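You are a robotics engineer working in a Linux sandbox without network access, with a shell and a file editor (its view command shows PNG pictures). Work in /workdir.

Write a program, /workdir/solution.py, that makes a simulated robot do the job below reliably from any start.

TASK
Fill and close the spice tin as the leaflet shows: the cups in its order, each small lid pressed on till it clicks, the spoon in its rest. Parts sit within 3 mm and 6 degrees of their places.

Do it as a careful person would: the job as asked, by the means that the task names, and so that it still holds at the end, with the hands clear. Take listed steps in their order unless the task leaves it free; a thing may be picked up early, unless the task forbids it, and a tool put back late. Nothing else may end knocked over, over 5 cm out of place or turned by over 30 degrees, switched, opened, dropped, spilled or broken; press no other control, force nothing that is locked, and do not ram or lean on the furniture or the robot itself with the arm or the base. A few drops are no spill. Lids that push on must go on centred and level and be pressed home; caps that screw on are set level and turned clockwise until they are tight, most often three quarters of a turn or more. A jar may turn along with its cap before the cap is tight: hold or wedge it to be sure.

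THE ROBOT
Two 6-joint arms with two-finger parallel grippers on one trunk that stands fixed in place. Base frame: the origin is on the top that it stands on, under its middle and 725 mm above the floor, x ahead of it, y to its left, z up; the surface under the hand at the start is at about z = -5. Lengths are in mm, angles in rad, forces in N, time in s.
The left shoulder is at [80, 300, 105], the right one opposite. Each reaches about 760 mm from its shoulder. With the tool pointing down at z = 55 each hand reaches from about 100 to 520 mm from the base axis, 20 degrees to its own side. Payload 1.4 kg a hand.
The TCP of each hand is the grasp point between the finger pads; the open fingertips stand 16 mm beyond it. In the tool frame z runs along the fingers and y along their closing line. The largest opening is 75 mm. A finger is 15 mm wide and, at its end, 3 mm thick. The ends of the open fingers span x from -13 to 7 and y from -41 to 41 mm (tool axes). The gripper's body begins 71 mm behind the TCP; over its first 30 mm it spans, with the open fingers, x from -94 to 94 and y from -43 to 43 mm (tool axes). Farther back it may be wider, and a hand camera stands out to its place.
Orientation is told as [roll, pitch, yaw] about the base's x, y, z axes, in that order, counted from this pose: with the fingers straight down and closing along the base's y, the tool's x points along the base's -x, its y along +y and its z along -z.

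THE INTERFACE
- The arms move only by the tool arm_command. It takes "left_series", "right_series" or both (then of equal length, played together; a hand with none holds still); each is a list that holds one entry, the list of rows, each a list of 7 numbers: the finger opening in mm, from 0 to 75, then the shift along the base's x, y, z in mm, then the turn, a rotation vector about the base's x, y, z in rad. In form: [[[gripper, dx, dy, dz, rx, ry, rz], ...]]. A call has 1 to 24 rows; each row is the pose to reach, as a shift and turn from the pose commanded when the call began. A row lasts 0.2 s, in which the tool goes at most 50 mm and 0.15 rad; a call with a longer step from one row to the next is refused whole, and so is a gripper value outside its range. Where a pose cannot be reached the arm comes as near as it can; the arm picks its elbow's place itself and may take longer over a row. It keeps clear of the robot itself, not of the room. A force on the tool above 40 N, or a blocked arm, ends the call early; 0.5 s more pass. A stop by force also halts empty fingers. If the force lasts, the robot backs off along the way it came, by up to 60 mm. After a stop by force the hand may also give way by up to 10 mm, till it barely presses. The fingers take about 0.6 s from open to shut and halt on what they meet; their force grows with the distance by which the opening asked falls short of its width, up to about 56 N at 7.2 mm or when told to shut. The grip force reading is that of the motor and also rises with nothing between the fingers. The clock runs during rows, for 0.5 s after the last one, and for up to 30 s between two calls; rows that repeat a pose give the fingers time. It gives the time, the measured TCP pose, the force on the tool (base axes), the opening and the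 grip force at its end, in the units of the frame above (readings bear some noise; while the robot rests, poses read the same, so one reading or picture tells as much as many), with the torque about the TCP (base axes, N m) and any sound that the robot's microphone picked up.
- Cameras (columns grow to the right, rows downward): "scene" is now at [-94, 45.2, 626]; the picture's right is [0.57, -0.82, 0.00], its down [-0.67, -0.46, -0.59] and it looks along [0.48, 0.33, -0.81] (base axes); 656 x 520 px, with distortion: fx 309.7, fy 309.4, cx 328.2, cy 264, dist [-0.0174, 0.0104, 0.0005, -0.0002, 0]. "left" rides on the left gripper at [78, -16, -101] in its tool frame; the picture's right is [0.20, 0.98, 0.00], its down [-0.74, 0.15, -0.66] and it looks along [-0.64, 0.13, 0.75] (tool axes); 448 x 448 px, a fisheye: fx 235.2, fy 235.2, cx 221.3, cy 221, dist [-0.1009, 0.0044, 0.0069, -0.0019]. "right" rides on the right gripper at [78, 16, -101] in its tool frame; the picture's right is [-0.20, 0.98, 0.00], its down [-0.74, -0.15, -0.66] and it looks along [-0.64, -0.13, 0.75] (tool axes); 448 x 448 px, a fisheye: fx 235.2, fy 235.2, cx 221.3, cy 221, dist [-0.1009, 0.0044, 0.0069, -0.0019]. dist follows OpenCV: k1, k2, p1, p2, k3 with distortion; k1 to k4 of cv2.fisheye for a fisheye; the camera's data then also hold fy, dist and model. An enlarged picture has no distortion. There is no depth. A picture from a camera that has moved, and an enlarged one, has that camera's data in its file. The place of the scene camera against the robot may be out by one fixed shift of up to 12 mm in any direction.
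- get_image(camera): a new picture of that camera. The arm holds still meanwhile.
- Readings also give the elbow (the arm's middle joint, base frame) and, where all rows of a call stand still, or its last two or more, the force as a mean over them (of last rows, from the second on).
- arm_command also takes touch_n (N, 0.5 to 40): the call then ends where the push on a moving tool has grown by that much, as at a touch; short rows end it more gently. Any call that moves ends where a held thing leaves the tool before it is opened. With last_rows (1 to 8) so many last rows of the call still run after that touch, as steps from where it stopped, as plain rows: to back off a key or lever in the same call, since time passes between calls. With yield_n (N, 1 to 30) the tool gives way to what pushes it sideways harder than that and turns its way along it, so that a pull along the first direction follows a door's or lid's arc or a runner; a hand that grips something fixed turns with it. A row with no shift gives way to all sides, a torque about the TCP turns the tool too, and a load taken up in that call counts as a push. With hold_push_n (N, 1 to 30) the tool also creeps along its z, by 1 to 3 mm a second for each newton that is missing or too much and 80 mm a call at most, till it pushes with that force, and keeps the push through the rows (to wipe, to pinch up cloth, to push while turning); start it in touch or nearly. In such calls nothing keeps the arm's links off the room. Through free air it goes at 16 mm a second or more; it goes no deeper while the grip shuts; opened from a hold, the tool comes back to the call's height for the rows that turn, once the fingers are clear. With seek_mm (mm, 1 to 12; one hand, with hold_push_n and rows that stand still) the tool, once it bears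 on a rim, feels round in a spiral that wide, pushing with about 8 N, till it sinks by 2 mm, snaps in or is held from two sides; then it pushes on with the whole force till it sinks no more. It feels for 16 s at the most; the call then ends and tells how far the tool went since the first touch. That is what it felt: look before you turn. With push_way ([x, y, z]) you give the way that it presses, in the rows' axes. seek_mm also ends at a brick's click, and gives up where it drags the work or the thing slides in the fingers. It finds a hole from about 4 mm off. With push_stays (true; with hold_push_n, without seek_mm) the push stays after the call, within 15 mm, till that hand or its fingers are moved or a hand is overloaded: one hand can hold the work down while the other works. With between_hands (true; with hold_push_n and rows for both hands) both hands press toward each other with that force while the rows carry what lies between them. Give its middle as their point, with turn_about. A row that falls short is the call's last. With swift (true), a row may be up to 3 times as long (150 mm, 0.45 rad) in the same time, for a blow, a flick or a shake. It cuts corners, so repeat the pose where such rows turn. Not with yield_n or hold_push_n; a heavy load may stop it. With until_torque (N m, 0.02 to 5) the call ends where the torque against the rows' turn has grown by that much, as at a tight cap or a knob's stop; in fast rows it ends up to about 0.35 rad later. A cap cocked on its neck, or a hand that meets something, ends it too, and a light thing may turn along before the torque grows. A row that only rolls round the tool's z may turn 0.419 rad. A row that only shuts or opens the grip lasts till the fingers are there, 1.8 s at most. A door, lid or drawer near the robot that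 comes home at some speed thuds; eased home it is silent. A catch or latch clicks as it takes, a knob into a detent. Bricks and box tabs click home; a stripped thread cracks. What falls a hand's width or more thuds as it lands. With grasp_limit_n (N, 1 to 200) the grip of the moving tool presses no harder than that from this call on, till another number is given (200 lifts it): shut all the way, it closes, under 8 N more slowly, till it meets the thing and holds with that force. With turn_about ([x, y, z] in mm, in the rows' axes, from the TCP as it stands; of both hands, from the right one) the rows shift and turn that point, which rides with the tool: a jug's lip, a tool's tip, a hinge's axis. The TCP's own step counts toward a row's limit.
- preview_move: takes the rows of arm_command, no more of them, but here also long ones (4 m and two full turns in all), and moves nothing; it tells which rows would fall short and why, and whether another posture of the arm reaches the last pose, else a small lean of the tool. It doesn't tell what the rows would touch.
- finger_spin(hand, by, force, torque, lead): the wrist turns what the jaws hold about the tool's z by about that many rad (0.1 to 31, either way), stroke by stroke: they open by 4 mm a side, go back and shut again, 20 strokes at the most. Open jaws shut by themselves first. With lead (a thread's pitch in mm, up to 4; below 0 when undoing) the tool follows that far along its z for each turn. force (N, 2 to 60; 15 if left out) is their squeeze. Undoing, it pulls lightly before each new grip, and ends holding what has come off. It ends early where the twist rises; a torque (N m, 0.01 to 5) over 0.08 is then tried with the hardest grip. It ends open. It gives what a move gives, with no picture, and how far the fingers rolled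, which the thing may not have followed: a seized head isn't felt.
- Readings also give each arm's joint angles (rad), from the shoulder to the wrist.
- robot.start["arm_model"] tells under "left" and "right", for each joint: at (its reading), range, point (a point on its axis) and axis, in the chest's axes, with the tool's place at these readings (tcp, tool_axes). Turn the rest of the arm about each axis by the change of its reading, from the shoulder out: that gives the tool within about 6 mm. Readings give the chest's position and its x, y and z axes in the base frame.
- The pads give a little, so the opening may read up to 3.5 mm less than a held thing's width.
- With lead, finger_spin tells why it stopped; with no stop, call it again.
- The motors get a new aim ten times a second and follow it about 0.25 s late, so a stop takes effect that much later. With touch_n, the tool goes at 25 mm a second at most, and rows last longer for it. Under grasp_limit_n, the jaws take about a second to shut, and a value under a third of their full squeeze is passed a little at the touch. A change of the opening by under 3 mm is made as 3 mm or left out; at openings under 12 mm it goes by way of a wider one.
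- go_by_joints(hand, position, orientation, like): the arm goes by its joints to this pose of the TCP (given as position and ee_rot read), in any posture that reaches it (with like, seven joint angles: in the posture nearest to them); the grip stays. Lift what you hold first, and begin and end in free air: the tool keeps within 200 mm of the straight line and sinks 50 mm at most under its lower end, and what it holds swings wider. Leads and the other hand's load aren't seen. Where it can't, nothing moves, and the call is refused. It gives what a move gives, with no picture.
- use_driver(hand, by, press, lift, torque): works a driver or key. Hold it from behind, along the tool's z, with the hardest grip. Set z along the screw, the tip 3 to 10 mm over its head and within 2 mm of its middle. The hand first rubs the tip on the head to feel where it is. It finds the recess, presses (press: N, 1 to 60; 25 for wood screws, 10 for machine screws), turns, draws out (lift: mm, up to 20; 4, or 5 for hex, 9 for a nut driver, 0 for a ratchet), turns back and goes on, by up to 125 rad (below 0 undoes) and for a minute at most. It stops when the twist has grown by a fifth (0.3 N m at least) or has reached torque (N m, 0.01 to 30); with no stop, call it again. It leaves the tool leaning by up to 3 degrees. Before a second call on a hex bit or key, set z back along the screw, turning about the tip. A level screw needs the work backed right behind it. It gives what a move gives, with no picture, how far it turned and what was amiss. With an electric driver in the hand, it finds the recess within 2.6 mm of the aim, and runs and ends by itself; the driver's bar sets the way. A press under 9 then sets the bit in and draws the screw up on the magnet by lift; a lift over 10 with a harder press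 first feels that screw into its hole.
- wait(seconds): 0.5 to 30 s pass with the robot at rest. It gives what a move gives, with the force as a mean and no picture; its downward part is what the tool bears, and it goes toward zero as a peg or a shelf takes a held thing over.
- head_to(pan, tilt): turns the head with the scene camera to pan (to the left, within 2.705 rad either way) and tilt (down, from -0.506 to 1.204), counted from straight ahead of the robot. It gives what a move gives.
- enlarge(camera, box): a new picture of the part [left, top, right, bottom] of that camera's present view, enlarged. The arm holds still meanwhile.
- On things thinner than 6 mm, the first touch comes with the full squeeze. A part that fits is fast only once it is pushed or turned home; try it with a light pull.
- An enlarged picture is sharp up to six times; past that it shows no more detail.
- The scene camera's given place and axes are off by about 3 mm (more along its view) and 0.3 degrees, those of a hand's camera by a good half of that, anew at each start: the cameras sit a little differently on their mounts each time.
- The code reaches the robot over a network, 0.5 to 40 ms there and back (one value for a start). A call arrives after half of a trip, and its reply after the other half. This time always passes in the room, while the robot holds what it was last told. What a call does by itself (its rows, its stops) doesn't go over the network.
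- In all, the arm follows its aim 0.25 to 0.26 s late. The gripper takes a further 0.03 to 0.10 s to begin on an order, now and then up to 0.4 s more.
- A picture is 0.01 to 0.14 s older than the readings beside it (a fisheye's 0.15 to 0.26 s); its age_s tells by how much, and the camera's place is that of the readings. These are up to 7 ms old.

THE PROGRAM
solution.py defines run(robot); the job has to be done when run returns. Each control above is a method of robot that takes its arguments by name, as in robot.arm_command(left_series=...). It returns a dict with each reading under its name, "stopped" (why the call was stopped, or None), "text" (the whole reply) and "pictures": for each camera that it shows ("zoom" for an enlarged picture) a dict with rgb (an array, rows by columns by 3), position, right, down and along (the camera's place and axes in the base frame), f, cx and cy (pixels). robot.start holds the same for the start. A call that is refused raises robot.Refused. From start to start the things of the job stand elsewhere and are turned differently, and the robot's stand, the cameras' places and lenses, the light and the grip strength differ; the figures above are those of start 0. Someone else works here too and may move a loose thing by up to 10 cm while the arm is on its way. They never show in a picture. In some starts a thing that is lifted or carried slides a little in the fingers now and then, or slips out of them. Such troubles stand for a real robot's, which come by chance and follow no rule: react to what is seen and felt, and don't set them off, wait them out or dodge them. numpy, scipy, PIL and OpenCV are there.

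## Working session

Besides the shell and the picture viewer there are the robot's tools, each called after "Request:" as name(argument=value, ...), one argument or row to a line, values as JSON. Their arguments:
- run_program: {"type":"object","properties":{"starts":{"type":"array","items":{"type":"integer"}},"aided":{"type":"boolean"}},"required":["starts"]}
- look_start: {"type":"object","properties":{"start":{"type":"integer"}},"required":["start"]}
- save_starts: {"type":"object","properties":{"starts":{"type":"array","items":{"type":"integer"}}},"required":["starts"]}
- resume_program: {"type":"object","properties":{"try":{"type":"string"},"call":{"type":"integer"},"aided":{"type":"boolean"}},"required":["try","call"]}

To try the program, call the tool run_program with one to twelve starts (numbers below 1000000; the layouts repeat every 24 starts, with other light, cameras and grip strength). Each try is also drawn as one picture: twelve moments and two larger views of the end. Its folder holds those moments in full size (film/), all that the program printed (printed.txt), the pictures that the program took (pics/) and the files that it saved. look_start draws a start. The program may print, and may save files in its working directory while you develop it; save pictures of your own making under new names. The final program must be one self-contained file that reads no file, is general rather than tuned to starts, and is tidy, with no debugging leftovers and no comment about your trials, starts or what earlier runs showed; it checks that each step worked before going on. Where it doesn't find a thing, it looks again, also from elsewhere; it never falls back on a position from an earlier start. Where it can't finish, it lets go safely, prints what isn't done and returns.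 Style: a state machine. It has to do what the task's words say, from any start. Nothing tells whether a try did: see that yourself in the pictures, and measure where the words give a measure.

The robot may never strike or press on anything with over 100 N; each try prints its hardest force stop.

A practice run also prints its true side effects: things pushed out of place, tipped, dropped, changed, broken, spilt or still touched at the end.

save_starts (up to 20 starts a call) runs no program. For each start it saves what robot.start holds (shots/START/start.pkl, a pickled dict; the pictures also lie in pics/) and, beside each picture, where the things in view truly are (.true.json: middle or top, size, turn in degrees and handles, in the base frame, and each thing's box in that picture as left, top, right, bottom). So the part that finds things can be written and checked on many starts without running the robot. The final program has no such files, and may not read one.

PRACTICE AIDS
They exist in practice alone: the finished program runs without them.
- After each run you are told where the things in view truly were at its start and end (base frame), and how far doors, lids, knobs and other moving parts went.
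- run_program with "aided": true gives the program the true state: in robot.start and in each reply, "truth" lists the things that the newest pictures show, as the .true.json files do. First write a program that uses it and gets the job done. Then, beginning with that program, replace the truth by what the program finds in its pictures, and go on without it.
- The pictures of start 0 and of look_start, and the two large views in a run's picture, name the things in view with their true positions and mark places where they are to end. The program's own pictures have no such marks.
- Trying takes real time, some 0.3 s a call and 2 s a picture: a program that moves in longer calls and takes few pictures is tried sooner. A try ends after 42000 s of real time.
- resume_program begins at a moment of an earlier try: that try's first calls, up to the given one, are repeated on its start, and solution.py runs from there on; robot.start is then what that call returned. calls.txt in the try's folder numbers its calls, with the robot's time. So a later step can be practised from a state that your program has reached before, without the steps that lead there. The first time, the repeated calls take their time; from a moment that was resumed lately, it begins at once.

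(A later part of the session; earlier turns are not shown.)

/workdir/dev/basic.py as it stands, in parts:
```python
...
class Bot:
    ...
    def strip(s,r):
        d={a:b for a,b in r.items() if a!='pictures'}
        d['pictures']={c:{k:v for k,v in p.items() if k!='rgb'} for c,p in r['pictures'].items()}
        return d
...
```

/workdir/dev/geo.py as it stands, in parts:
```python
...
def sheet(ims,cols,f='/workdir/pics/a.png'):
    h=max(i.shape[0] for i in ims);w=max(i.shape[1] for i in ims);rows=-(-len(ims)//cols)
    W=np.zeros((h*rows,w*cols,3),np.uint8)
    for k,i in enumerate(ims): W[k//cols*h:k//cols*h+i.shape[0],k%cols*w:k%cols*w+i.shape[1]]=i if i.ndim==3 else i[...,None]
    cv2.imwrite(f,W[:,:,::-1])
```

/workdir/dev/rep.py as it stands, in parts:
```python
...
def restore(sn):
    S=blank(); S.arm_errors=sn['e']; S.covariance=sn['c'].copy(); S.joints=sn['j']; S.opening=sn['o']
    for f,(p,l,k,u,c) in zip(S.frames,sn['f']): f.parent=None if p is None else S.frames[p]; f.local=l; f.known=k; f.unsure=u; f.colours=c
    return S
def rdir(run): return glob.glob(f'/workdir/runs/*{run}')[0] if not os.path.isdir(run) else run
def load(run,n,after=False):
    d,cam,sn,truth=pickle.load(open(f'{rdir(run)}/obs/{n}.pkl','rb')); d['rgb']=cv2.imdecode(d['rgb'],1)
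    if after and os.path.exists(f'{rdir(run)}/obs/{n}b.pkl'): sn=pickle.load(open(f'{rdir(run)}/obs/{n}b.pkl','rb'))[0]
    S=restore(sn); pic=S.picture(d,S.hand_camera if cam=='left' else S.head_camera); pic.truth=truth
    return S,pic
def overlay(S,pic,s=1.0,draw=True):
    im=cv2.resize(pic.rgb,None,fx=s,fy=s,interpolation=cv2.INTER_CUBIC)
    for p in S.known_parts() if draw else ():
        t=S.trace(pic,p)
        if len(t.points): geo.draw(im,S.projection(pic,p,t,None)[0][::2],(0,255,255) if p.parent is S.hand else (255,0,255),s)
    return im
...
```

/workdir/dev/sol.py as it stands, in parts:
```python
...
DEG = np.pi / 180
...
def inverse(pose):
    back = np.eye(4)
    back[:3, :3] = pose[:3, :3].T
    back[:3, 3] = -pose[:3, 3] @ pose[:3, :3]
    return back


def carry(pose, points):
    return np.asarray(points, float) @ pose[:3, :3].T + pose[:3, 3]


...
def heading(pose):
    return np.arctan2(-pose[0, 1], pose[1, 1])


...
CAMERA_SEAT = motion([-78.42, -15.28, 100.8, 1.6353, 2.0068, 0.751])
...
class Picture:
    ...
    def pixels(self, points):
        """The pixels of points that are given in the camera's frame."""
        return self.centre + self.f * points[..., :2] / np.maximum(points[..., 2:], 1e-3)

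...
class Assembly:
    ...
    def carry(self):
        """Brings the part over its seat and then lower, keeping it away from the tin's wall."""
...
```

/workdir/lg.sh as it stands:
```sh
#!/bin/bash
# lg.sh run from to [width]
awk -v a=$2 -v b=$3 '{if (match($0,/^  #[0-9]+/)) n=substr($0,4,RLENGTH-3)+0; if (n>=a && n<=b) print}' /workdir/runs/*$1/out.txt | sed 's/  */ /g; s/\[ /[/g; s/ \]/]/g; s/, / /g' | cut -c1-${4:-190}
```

```bash
cd /workdir; ./lg.sh 019_start33 478 497; cat > dev/t24.py <<'P'
from rep import *
import re
for run in sys.argv[1:]:
    L=open(rdir(run)+'/out.txt').read()
    for key in ('APPROACH lid of the salt','APPROACH big'):
        n=int(re.findall(r'#(\d+) [LS]',L[:L.index(key)])[-1]); S=restore(pickle.load(open(f'{rdir(run)}/obs/{n}b.pkl','rb'))[0]); E={}
        for c in S.parts:
            if c.parent is S.parts[0]:
                z=complex(*c.local[:2,3]); a=round(np.angle(z)/DEG/30)*30 if abs(z)>30 else 0; e=z*np.exp(-1j*a*DEG)-60*(abs(z)>30); E[a]='%+.1f,%+.1f'%(e.real,e.imag)
        print(run,n,'%.2f'%(heading(S.parts[0].local)/DEG),*[E[a] for a in (0,90,30,-30,-90,-150,150)])
P
cd dev; python3 t24.py 018_start24 018_start9 019_start1 019_start28 019_start33
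```

```text
 #478 t614 4r g0 [0. 0. 0. 0. 0. 0.] p [325.7 540.3 31.5] F [1.4 2.4 1.4] o 11.3 
 #479 t616 5r g0 [0.1 -0.2 12. -0. -0. -0.] p [325.7 540.1 41.4] F [0.3 -0.1 -2.2] o 11.3 
 #480 L S:90 seat[33.3 216.8 -58. -3.8 3.7 129.5] hand[-1.2 0.3 0.6 -1.5 0.2 0.2]
CARRY spoon cpu111
 #481 t621 22r g0 [7.3 -155.2 89.9 2.2 -3.8 -118.1] p [333.4 385.1 132.3] F [-0.3 0.1 -1.0] o 11.1 
 #482 t622 5r g0 [-3.4 -13.3 -0.2 0.2 -0.4 -11.4] p [330.6 371.1 132.3] F [1.8 1.1 0.3] o 11.1 
 #483 L B:94 S:87 seat[5.4 2.9 37.1 0.1 0.9 0.1] hand[-1.8 0. 0.5 -2.2 0.3 0.2]
 #484 t624 7r g0 [-0.8 -0.9 -23.1 -0.1 -0.9 -0.1] p [327.9 370.4 109.4] F [0.7 1.5 0.6] o 11.1 
 #485 L B:97 S:90 seat[3. 1.9 14.2 0.6 0.2 -0.4] hand[-1.9 -0. 0.6 -2.4 0.7 0.1]
 aim cost 6.8 yaw -98 slide 0 gap 1.9 own 128 margin 0.22
ALIGN spoon cpu111
 #486 t626 4r g0 [-3.3 -1.7 -6.5 -0.6 -0.2 0.4] p [325.4 369.0 102.5] F [2.4 0.9 0.8] o 11.1 
 #487 L B:98 S:94 seat[0.6 -0.3 6.3 1. 0.2 -0.3] hand[-1.7 0.1 -0.2 -2.7 1.8 0.]
 #488 t627 3r g0 [-0.8 0.6 1.2 -1. -0.2 0.3] p [325.0 369.5 103.4] F [1.0 -0.9 -0.5] o 11.1 
 #489 L B:97 S:91 seat[0.7 -0.3 6.7 0.7 0. 0.3] hand[-1.5 0.2 -0.4 -2.9 2.3 0.1]
 #490 t628 3r g0 [-0.5 0.5 0.9 -0.7 -0. -0.3] p [324.0 370.2 104.2] F [2.2 -1.2 0.2] o 11.1 
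 #491 L B:97 S:94 seat[-0.4 -0. 7.9 0. 0.4 0.1] hand[-1.4 0.3 -0.6 -3.2 2.4 0.2]
SET_DOWN spoon cpu112
 #492 t630 5r g0 [0.3 0.1 -9.1 0. -0.4 -0.1] p [324.3 369.9 98.2] F [0.7 0.2 9.1] o 11.1 
 #493 L B:93 S:97 seat[-0.1 0.6 1.8 0.9 0.9 0.1] hand[-1.3 0.4 -0.6 -4.1 3.2 0.3]
RELEASE spoon cpu112
 #494 t632 2r g19 [0. 0. 0. 0. 0. 0.] p [325.0 369.9 98.9] F [-1.4 -0.2 0.1] o 19.1 
 #495 t634 9r g19 [0.3 -0.2 48. -0. 0. -0.] p [325.9 369.6 143.8] F [0.8 0.5 -0.2] o 19.1 
CHECK spoon cpu112
 #496 L B:94 S:97 seat[-2.4 0.5 0.6 1.1 1. -0.4]
CHOOSE cpu112
WITHDRAW spoon cpu112
 #497 t640 22r g19 [-157. 213.9 2.1 -3.3 -5.4 153.8] p [167.9 582.7 146.1] F [-0.2 -0.4 0.3] o 19.1 
018_start24 230 -1.00 +0.3,+0.4 +0.6,-0.7 +0.8,+0.6 +0.5,+0.0 -0.8,+0.1 -0.1,-0.2 +0.5,-0.3
018_start24 426 -1.37 +0.4,+0.2 -0.0,-0.4 +0.4,+1.3 +0.9,+0.2 -1.4,-0.5 -0.2,-0.1 -0.7,-0.1
018_start9 276 -8.05 -1.7,+2.7 +0.3,-0.1 -0.3,-0.4 +0.3,-0.5 -0.9,-0.9 -0.3,+0.8 -0.3,-0.7
018_start9 494 -8.44 +0.3,+2.0 +0.6,-0.2 +0.5,-0.2 +0.7,-0.5 -0.1,-0.9 -1.6,+0.5 -0.9,+0.0
019_start1 242 -12.33 +0.9,+0.0 +0.4,+0.8 +0.5,-0.7 +1.2,-0.4 -0.9,+0.4 -0.1,-0.4 +0.2,+0.3
019_start1 447 -12.74 +0.2,+0.8 -0.8,+1.5 -0.2,-0.2 +1.4,-0.5 -0.4,-0.7 -0.1,-0.4 +0.6,+0.6
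019_start28 217 -9.85 +0.4,+1.1 +0.8,+0.4 +1.1,-0.4 +0.0,+0.3 -0.3,+0.7 -0.5,-0.2 -0.3,-0.6
019_start28 415 -9.79 -0.5,+0.8 +0.7,+1.0 +0.3,-0.5 -0.7,-0.7 -0.6,-0.1 -1.6,+0.6 -0.3,-0.7
019_start33 218 -8.21 +0.2,+0.0 +1.5,-0.4 -0.3,-0.2 +1.0,+0.6 -0.8,+0.2 -0.6,+0.5 -0.3,+0.5
019_start33 428 -8.38 -0.3,-0.1 +2.2,+0.1 -0.5,-0.6 +1.5,+0.1 -0.4,-0.9 -0.3,+0.1 -0.1,+0.8
```

```bash
cd /workdir/dev; cat > crop.py <<'P'
from rep import *
# crop.py cols half run:n[a|r] ... : 3x crops round the held/last part
ims=[]
for a in sys.argv[3:]:
    if ':' in a: run,a=a.split(':')
    S,pic=load(run,int(a.strip('ar')),True); h=int(sys.argv[2]); s=240/h
    im=overlay(S,pic,s,'r' not in a); c=pic.pixels(carry(inverse(CAMERA_SEAT),(0,0,-30)))
    im=cv2.getRectSubPix(im,(480,480),tuple(c*s)); cv2.putText(im,run+':'+a,(3,14),0,.5,(255,255,0)); ims.append(im)
geo.sheet(ims,int(sys.argv[1]))
P
python3 crop.py 3 85 019_start33:491a 493a 496a
```

```text
(no output)
```

View /workdir/pics/a.png

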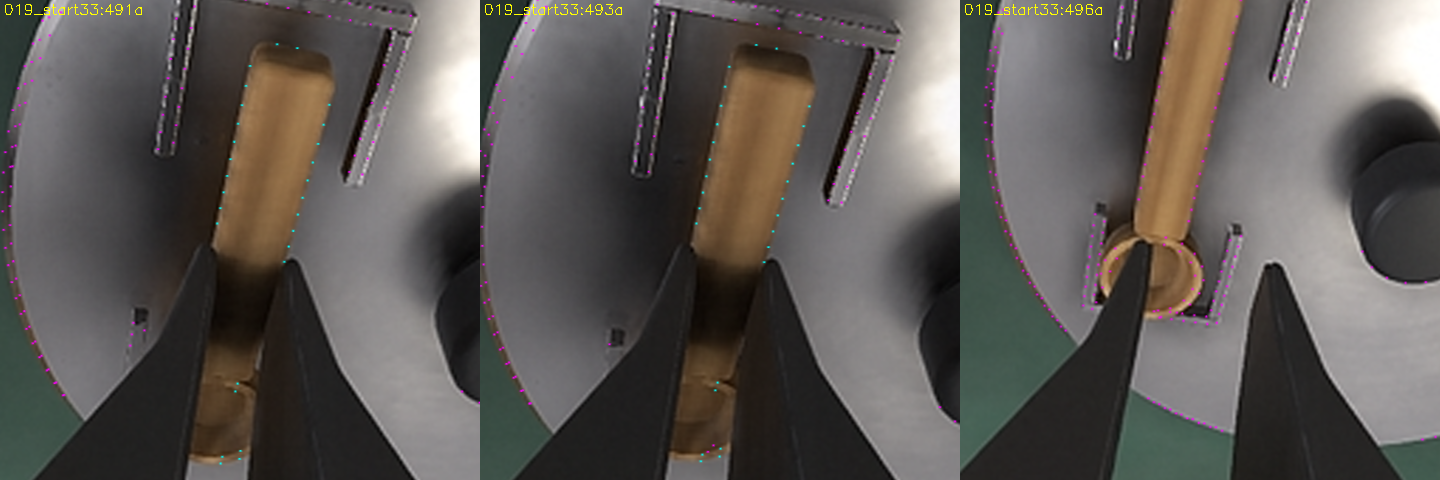

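```bash
cd /workdir; wc -l src/*.py; cat build.sh
```

```text
  257 src/a_geometry.py
  533 src/b_sight.py
  197 src/c_plan.py
  135 src/d_robot.py
  427 src/e_task.py
 1549 total
#!/bin/bash
# build.sh [dev [extra.py]]
cd /workdir
python3 - "$@" <<'P'
import sys,glob
s='\n\n'.join(open(f).read() for f in sorted(glob.glob('src/*.py')))
open('dev/sol.py','w').write(s+open('dev/hook.py').read())
if sys.argv[1:]: s="import os; os.environ['OMP_NUM_THREADS']=os.environ['OPENBLAS_NUM_THREADS']='1'\n"+s+open('dev/hook.py').read()+''.join(open(f).read() for f in sys.argv[2:])
open('solution.py','w').write(s)
P
python3 -c "import solution" && wc -l solution.py
```

```bash
cd /workdir; cat src/e_task.py
```

```text
# ---------------------------------------------------------------- the job

# The leaflet's cups in its order: the spice, its Lab colour, and its bearing in the tin in degrees,
# counted to the left from the back. The first cup goes in the middle.
SPICES = (("salt", (75, -1, 5), None), ("mustard", (23, 1, 3), 90), ("chilli", (42, 38, 29), 30),
          ("turmeric", (58, 13, 53), -30), ("rock salt", (54, 16, 13), -90),
          ("cumin", (32, 7, 15), -150), ("fennel", (47, -14, 30), 150))

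# The hand's stations in a survey: bearing and distance from the arm's foot, height, lean and spin,
# with angles in degrees. At each, the head looks at these patches of the table if a part is missing.
STATIONS = ((75, 300, 130, 8, 0), (-15, 380, 130, 10, 0), (-45, 270, 105, 20, -75),
            (-55, 350, 105, 5, 0), (-35, 260, 105, 25, 70), (5, 250, 150, 0, 0),
            (45, 250, 130, 0, 0), (55, 330, 110, 5, 45), (60, 420, 125, 15, -40))
PATCHES = (320, 330), (380, 50), (210, 130), (200, -40), (250, 540), (300, 730), (420, 600)
ON_THE_MAT = spread(3, 0.05, 0.04, 2)
ANYWHERE = spread(3, 2.5, 3, 3)
IN_THE_HAND = spread(1.5, 1.5, 2, 2)
SLIDING = spread(0.7, 1, 1, 0.7)
FLEXED = spread(0.7, 1, 0.3, 0.2)
NUDGED = spread(0.5, 0.1, 0.15, 0.5)
ON_ITS_SEAT = spread(1, 1, 1, 1.5)
FLOORS = 0.0, 14.0, 34.0
MOST_TRIES, MOST_SETBACKS = 7, 30
FIRM_TOUCH, HARDEST_PUSH = 10.0, 33.0


class State(Enum):
    SURVEY = auto()
    CHOOSE = auto()
    APPROACH = auto()
    GRASP = auto()
    CARRY = auto()
    ALIGN = auto()
    SET_DOWN = auto()
    PRESS = auto()
    RELEASE = auto()
    CHECK = auto()
    RECOVER = auto()
    PUT_BACK = auto()
    SEEK = auto()
    WITHDRAW = auto()
    END = auto()


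@dataclass
class Step:
    """One step of the leaflet: a part of this shape goes on a seat of an earlier step's part."""
    name: str
    shape: Shape
    on: "Step"
    seat: np.ndarray
    colour: tuple = None
    part: Frame = None
    tries: int = 0
    done: bool = False


def leaflet(tin):
    first = Step("tin", TIN, None, np.eye(4), part=tin, done=True)
    cups = [Step(f"{name} cup", CUP, first, shift(z=TIN_FLOOR) if bearing is None
                 else turn(z=bearing * DEG) @ shift(CUP_CIRCLE, 0, TIN_FLOOR), colour)
            for name, colour, bearing in SPICES]
    lids = [Step(f"lid of the {cup.name}", SMALL_LID, cup, shift(z=CUP_HEIGHT - SMALL_PLUG))
            for cup in cups]
    big_lid = Step("big lid", BIG_LID, first, shift(z=TIN_HEIGHT - BIG_PLUG))
    rest = shift(REST_X, 0, BIG_LID_TOP) @ turn(z=-90 * DEG) @ shift(-SPOON_MIDDLE)
    return [*cups, *lids, big_lid, Step("spoon", SPOON, big_lid, rest)]


def posture(bearing, distance, height, lean, spin):
    return (shift(*SHOULDER[:2], height) @ turn(z=bearing * DEG) @ shift(distance)
            @ turn(z=spin * DEG) @ turn(y=-lean * DEG))


class Assembly:
    """The state machine. Each state is the method of its name and gives the next state."""

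    def __init__(self, robot):
        self.scene = Scene()
        self.arm, self.eyes = Arm(robot, self.scene), Eyes(robot, self.scene)
        self.tin = self.scene.add_part("tin", TIN)
        self.steps = leaflet(self.tin)
        for number, step in enumerate(self.steps):
            self.scene.add_part(f"part {number}", step.shape)
        self.step = self.steps[0]
        self.grip = self.stopover = self.taken_from = None
        self.spin, self.slide = np.eye(4), 0.0
        self.calibrated = False
        self.lacking = {}
        self.setbacks = 0

    def run(self):
        state = State.SURVEY
        while state is not State.END:
            state = self.advance(state)
        undone = [step.name for step in self.steps if not step.done]
        print("Not done: " + ", ".join(undone) if undone else "The tin is filled and closed.")

    def advance(self, state):
        try:
            return getattr(self, state.name.lower())()
        except (Setback, np.linalg.LinAlgError) as setback:
            print(f"{state.name}, {self.step.name}: {setback}")
            self.setbacks += 1
            if state is State.WITHDRAW:
                return State.END
            return State.RECOVER if self.setbacks < MOST_SETBACKS else State.WITHDRAW

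    # The step at hand.

    @property
    def part(self):
        return self.step.part

    @property
    def base(self):
        return self.step.on.part

    @property
    def handling(self):
        return HANDLING[self.step.shape]

    def target(self):
        pose = self.scene.pose(self.base) @ self.step.seat
        return Site(self.scene, self.part, pose, self.skyline() - pose[2, 3])

    def aim(self, site):
        """The spin and the slide with which the part, as it is held, is best set down there."""
        costs = site.placing([inverse(self.part.local)])
        if costs.min() == np.inf:
            raise Setback("as it lies in the fingers, it can't be brought to its place")
        slide, _, spin = np.unravel_index(costs.argmin(), costs.shape)
        return site.spins[spin], self.handling.slides[slide]

    def seat_pose(self, height=0.0):
        return self.scene.pose(self.base) @ self.step.seat @ self.spin @ shift(z=height)

    def hand_for(self, pose):
        """The hand's pose that gives the held part this pose."""
        return pose @ inverse(self.part.local)

    def hand_over_part(self, height):
        return shift(z=height) @ self.scene.pose(self.part) @ self.grip.reach

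    def error_from(self, pose):
        """How far the part is from the pose: sideways, upwards, in tilt and in spin."""
        off = inverse(pose) @ self.scene.pose(self.part)
        spin = abs(heading(off)) if self.part.shape.period else 0.0
        return np.hypot(*off[:2, 3]), off[2, 3], slant(off), spin

    def pick_part(self):
        """The loose part for the step: the cup of its colour, or the part nearest to the tin."""
        parts = [part for part in self.scene.known_parts()
                 if part.shape is self.step.shape and part.parent is None]
        if self.step.shape is CUP and parts:
            gaps = [[np.sum((self.scene.colour(part) - step.colour) ** 2) for part in parts]
                    for step in self.steps if step.shape is CUP and not step.done]
            parts = [parts[j] for i, j in zip(*linear_sum_assignment(gaps)) if i == 0]
        return min(parts, key=lambda part: np.linalg.norm((part.local - self.tin.local)[:3, 3]),
                   default=None)

    # Looking.

    def all_known(self):
        return self.scene.known_parts() == self.scene.parts

    def take_in(self, picture):
        """Gives the parts that the picture shows, and forgets loose ones that have gone."""
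        seen, self.lacking = self.scene.observe(picture)
        for part, in_view in self.lacking.items():
            part.known = part.parent is not None or in_view < Scene.FULL_VIEW
        return seen

    def search(self, picture):
        """Until the arm's errors are known, the hand's camera needs a known part to go by."""
        seen = self.take_in(picture)
        if self.calibrated:
            self.scene.search(picture, FLOORS, ANYWHERE)
        elif seen or picture.camera is self.scene.head_camera:
            self.scene.search(picture, FLOORS[:1], ON_THE_MAT)

    def look_at(self, pose):
        return self.take_in(self.eyes.from_hand(pose[:3, 3]))

    def look_from_head(self, pose):
        return self.take_in(self.eyes.from_head(pose[:3, 3], 135))

    def look_at_held(self):
        """Makes sure that the part is in the fingers much as it was taken."""
        if not self.holds():
            raise Setback("the fingers do not hold it")
        self.scene.loosen(self.part, SLIDING)
        seen = self.look_at(self.scene.pose(self.part))
        lacking = self.part in self.lacking
        if self.step.shape is BIG_LID:
            seen |= self.look_from_head(self.scene.pose(self.part))
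        if lacking and self.part not in seen:
            raise Setback("it does not show in the fingers")
        aside, above, tilt, spin = self.error_from(self.arm.pose() @ inverse(self.grip.hold))
        if np.hypot(aside, above) > 7 or max(tilt, spin) > 8 * DEG:
            raise Setback("it has slid in the fingers")
        return seen

    def views_of_seat(self):
        """What shows from where the hand is, then from over the tin, then from the head."""
        yield self.look_at(self.seat_pose())
        x, y, _ = self.seat_pose()[:3, 3] - SHOULDER
        distance = np.hypot(x, y) + 40
        self.travel_empty(posture(np.arctan2(y, x) / DEG, distance, 130, max(distance / 10 - 30, 3), 0))
        yield self.look_at(self.seat_pose())
        self.travel_empty(posture(*STATIONS[0]))
        yield self.look_from_head(self.seat_pose())

    # Moving.

    def holds(self):
        return (self.part is not None and self.part.parent is self.scene.hand
                and abs(self.scene.opening - (self.handling.width - 1)) < 3.5)

    def skyline(self):
        """The height at which a thing passes over all that stands on the mat."""
        return CLEAR_AIR + max([TIN_HEIGHT] + [
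            self.scene.pose(part)[2, 3] + part.shape.height
            for part in self.scene.parts if part.known and part.parent is not self.scene.hand])

    def travel_empty(self, goal):
        self.arm.travel(goal, self.skyline() - TIP + 4)

    def travel_with_part(self, pose):
        goal = self.hand_for(pose)
        self.arm.travel(goal, self.skyline() + (goal - pose)[2, 3])

    def let_go(self):
        self.arm.set_fingers(np.clip(self.scene.opening + 4, self.handling.openings[1], WIDE_OPEN))
        hand = self.arm.pose()
        self.arm.follow(([self.arm.raised(hand, hand[2, 3] + 18)], Arm.SLOW),
                        ([self.arm.raised(hand, hand[2, 3] + LOW_LIFT)], Arm.GENTLE))

    def touched(self):
        """Allows for what may have given way while the hand was down in the tin."""
        self.scene.loosen(self.scene.hand, FLEXED)
        self.scene.loosen(self.tin, NUDGED * [1, 1, 0.1, 0.1, 0.1, 1])
        for part in self.scene.known_parts():
            if part.parent is self.tin:
                self.scene.loosen(part, NUDGED)

    # The states.

    def survey(self):
        """Looks round until all parts are known. The first, full round tells the arm's errors."""
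        for station in STATIONS:
            self.travel_empty(self.arm.raised(posture(*station), self.skyline() - TIP))
            for x, y in PATCHES:
                if station is STATIONS[0] or not self.all_known():
                    self.search(self.eyes.from_head((x, y, 20), 175))
            self.search(self.eyes.from_hand())
            if self.calibrated and self.all_known():
                break
        self.calibrated = True
        return State.CHOOSE

    def choose(self):
        """Takes the next step of the leaflet and picks the part for it."""
        self.step = next((step for step in self.steps if not step.done), self.step)
        self.step.tries += 1
        if self.step.done or self.step.tries > MOST_TRIES:
            return State.WITHDRAW
        self.step.part = self.pick_part()
        if self.all_known() or (self.step.tries > 2 and self.part and self.base.located()):
            return State.APPROACH
        return State.SURVEY

    def approach(self):
        """Brings the open hand over the part and makes sure that it is still there."""
        expected = self.scene.pose(self.part)
        self.grip, self.stopover = plan_route(Site(self.scene, self.part, expected), self.target())
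        if self.grip is None:
            raise Setback("no grip reaches both it and its seat")
        self.arm.asked_opening = self.grip.opening
        self.travel_empty(self.hand_over_part(HOVER))
        if self.part not in self.look_at(expected):
            self.part.known = False
            return State.SEEK
        aside, _, tilt, spin = self.error_from(expected)
        if aside > 6 or max(tilt, spin) > 5 * DEG or self.pick_part() is not self.part:
            return State.CHOOSE
        return State.GRASP

    def grasp(self):
        """Sets the fingers beside the part by sight, closes them and lifts it a little."""
        self.arm.follow(([self.hand_over_part(HOVER), self.hand_over_part(4)], Arm.GENTLE))
        for _ in range(4):
            if self.part not in self.look_at(self.scene.pose(self.part)):
                raise Setback("it is no longer between the fingers")
            aside, above, _, _ = self.error_from(self.arm.pose() @ inverse(self.grip.reach))
            if aside < 0.7 and -1.5 < above < 0.7:
                break
            self.arm.go(self.hand_over_part(0.5))
        self.taken_from = self.scene.pose(self.part)
        self.arm.set_fingers(0, self.handling.squeeze)
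        self.scene.put(self.part, self.arm.pose() @ inverse(self.grip.hold), IN_THE_HAND,
                       self.scene.hand)
        if not self.holds():
            raise Setback("the fingers have not closed on it")
        self.arm.go(shift(z=12) @ self.arm.pose(), Arm.SLOW)
        self.look_at_held()
        return State.PUT_BACK if self.stopover else State.CARRY

    def carry(self):
        """Brings the part over its seat and then lower, keeping it away from the tin's wall."""
        for height in (self.skyline() - self.seat_pose()[2, 3], self.handling.stages[0] + 6):
            self.spin, self.slide = self.aim(self.target())
            goal = self.seat_pose(height)
            goal[:2, 3] += 0.09 * (self.tin.local - goal)[:2, 3]
            self.travel_with_part(goal)
            if not any(part.rides_on(self.tin) for part in self.look_at_held()):
                self.tin.known = False
                raise Setback("the tin is not where it was")
        return State.ALIGN

    def align(self):
        """Lowers the part by stages, and at each one corrects its pose by sight."""
        for height in np.maximum(self.handling.stages, self.slide + 3):
            for _ in range(6):
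                self.arm.go(self.hand_for(self.seat_pose(height)), 12)
                self.look_at_held()
                aside, above, tilt, spin = self.error_from(self.seat_pose(height))
                if above > 2 and self.arm.push > FIRM_TOUCH:
                    raise Setback("something is in its way")
                if aside < 0.6 + height / 80 and abs(above) < 2.5 and max(tilt, spin) < 1.2 * DEG:
                    break
        return State.PRESS if self.step.shape is SMALL_LID else State.SET_DOWN

    def set_down(self):
        """Lowers the part till it stands or, where the fingers have no room, nearly so far."""
        for _ in range(4):
            height = self.slide or -self.handling.overtravel
            self.arm.go(self.hand_for(self.seat_pose(height)), Arm.SLOW)
            self.touched()
            self.look_at_held()
            aside, above, _, _ = self.error_from(self.seat_pose(self.slide))
            if self.arm.push > FIRM_TOUCH or (above < 2 and (aside < 0.8 or not self.slide)):
                break
        if aside > 3 or above > 6:
            raise Setback("it does not come down on its seat")
        return State.RELEASE

    def press(self):
        """Pushes the lid straight down, a little harder each time, until it clicks."""
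        self.arm.clicked = False
        self.arm.go(self.hand_for(self.seat_pose(2)), Arm.SLOW)
        self.look_at_held()
        home = links(self.scene.read_joints(self.hand_for(self.seat_pose())))[-1]
        pushed = np.zeros(6)
        while not self.arm.clicked and self.arm.push < HARDEST_PUSH and pushed[2] > -30:
            step = 0.6 * difference(home, links(self.scene.joints)[-1])
            step[2] = -2
            pushed += step
            self.arm.command([step] * 3)
        self.arm.command([-pushed * share for share in (0.25, 0.5, 0.7, 0.7)])
        self.touched()
        if self.arm.clicked:
            return State.RELEASE
        self.step.tries += 1
        return State.ALIGN if self.step.tries <= MOST_TRIES else State.WITHDRAW

    def release(self):
        sunk = shift(z=-self.error_from(self.seat_pose())[1]) @ self.scene.pose(self.part)
        self.scene.put(self.part, sunk, ON_ITS_SEAT, self.base)
        self.let_go()
        self.touched()
        return State.CHECK

    def check(self):
        """A part that is seen off its seat counts as loose again, and is set anew."""
        shown = False
        for seen in self.views_of_seat():
            shown |= self.part in seen
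            aside, above, tilt, spin = self.error_from(self.seat_pose())
            if shown and aside < 2.5 and abs(above) < 2.5 and max(tilt, spin) < 4.5 * DEG:
                self.step.done = True
                return State.CHOOSE
        print(f"CHECK, {self.step.name}: it is not on its seat")
        self.scene.put(self.part, self.scene.pose(self.part), ANYWHERE)
        self.part.known = shown
        return State.CHOOSE

    def recover(self):
        """Frees the hand. A part that it has lost or touched may be anywhere."""
        if self.holds():
            return State.PUT_BACK
        if self.part is None:
            return State.SURVEY
        seated = self.part.parent is self.base
        if not seated:
            self.part.parent, self.part.known = None, False
        self.let_go()
        self.touched()
        return State.CHECK if seated else State.SEEK

    def put_back(self):
        """Sets the part down on its stopover or, failing that, where it was taken."""
        stopover, self.stopover = self.stopover, None
        pose = stopover.pose @ self.aim(stopover)[0] if stopover else self.taken_from
        self.travel_with_part(shift(z=10) @ pose)
        self.arm.go(self.hand_for(pose), Arm.SLOW)
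        self.scene.put(self.part, pose, ANYWHERE)
        self.let_go()
        return State.SEEK

    def seek(self):
        """Looks round the place under the hand for what is missing."""
        below = self.arm.pose()[:3, 3] * (1, 1, 0)
        self.search(self.eyes.from_hand(below))
        self.search(self.eyes.from_head(below, 175))
        return State.CHOOSE if self.all_known() else State.SURVEY

    def withdraw(self):
        if self.holds():
            self.arm.lower_to_touch()
            self.let_go()
        self.travel_empty(posture(*STATIONS[0]))
        return State.END


def run(robot):
    Assembly(robot).run()
```

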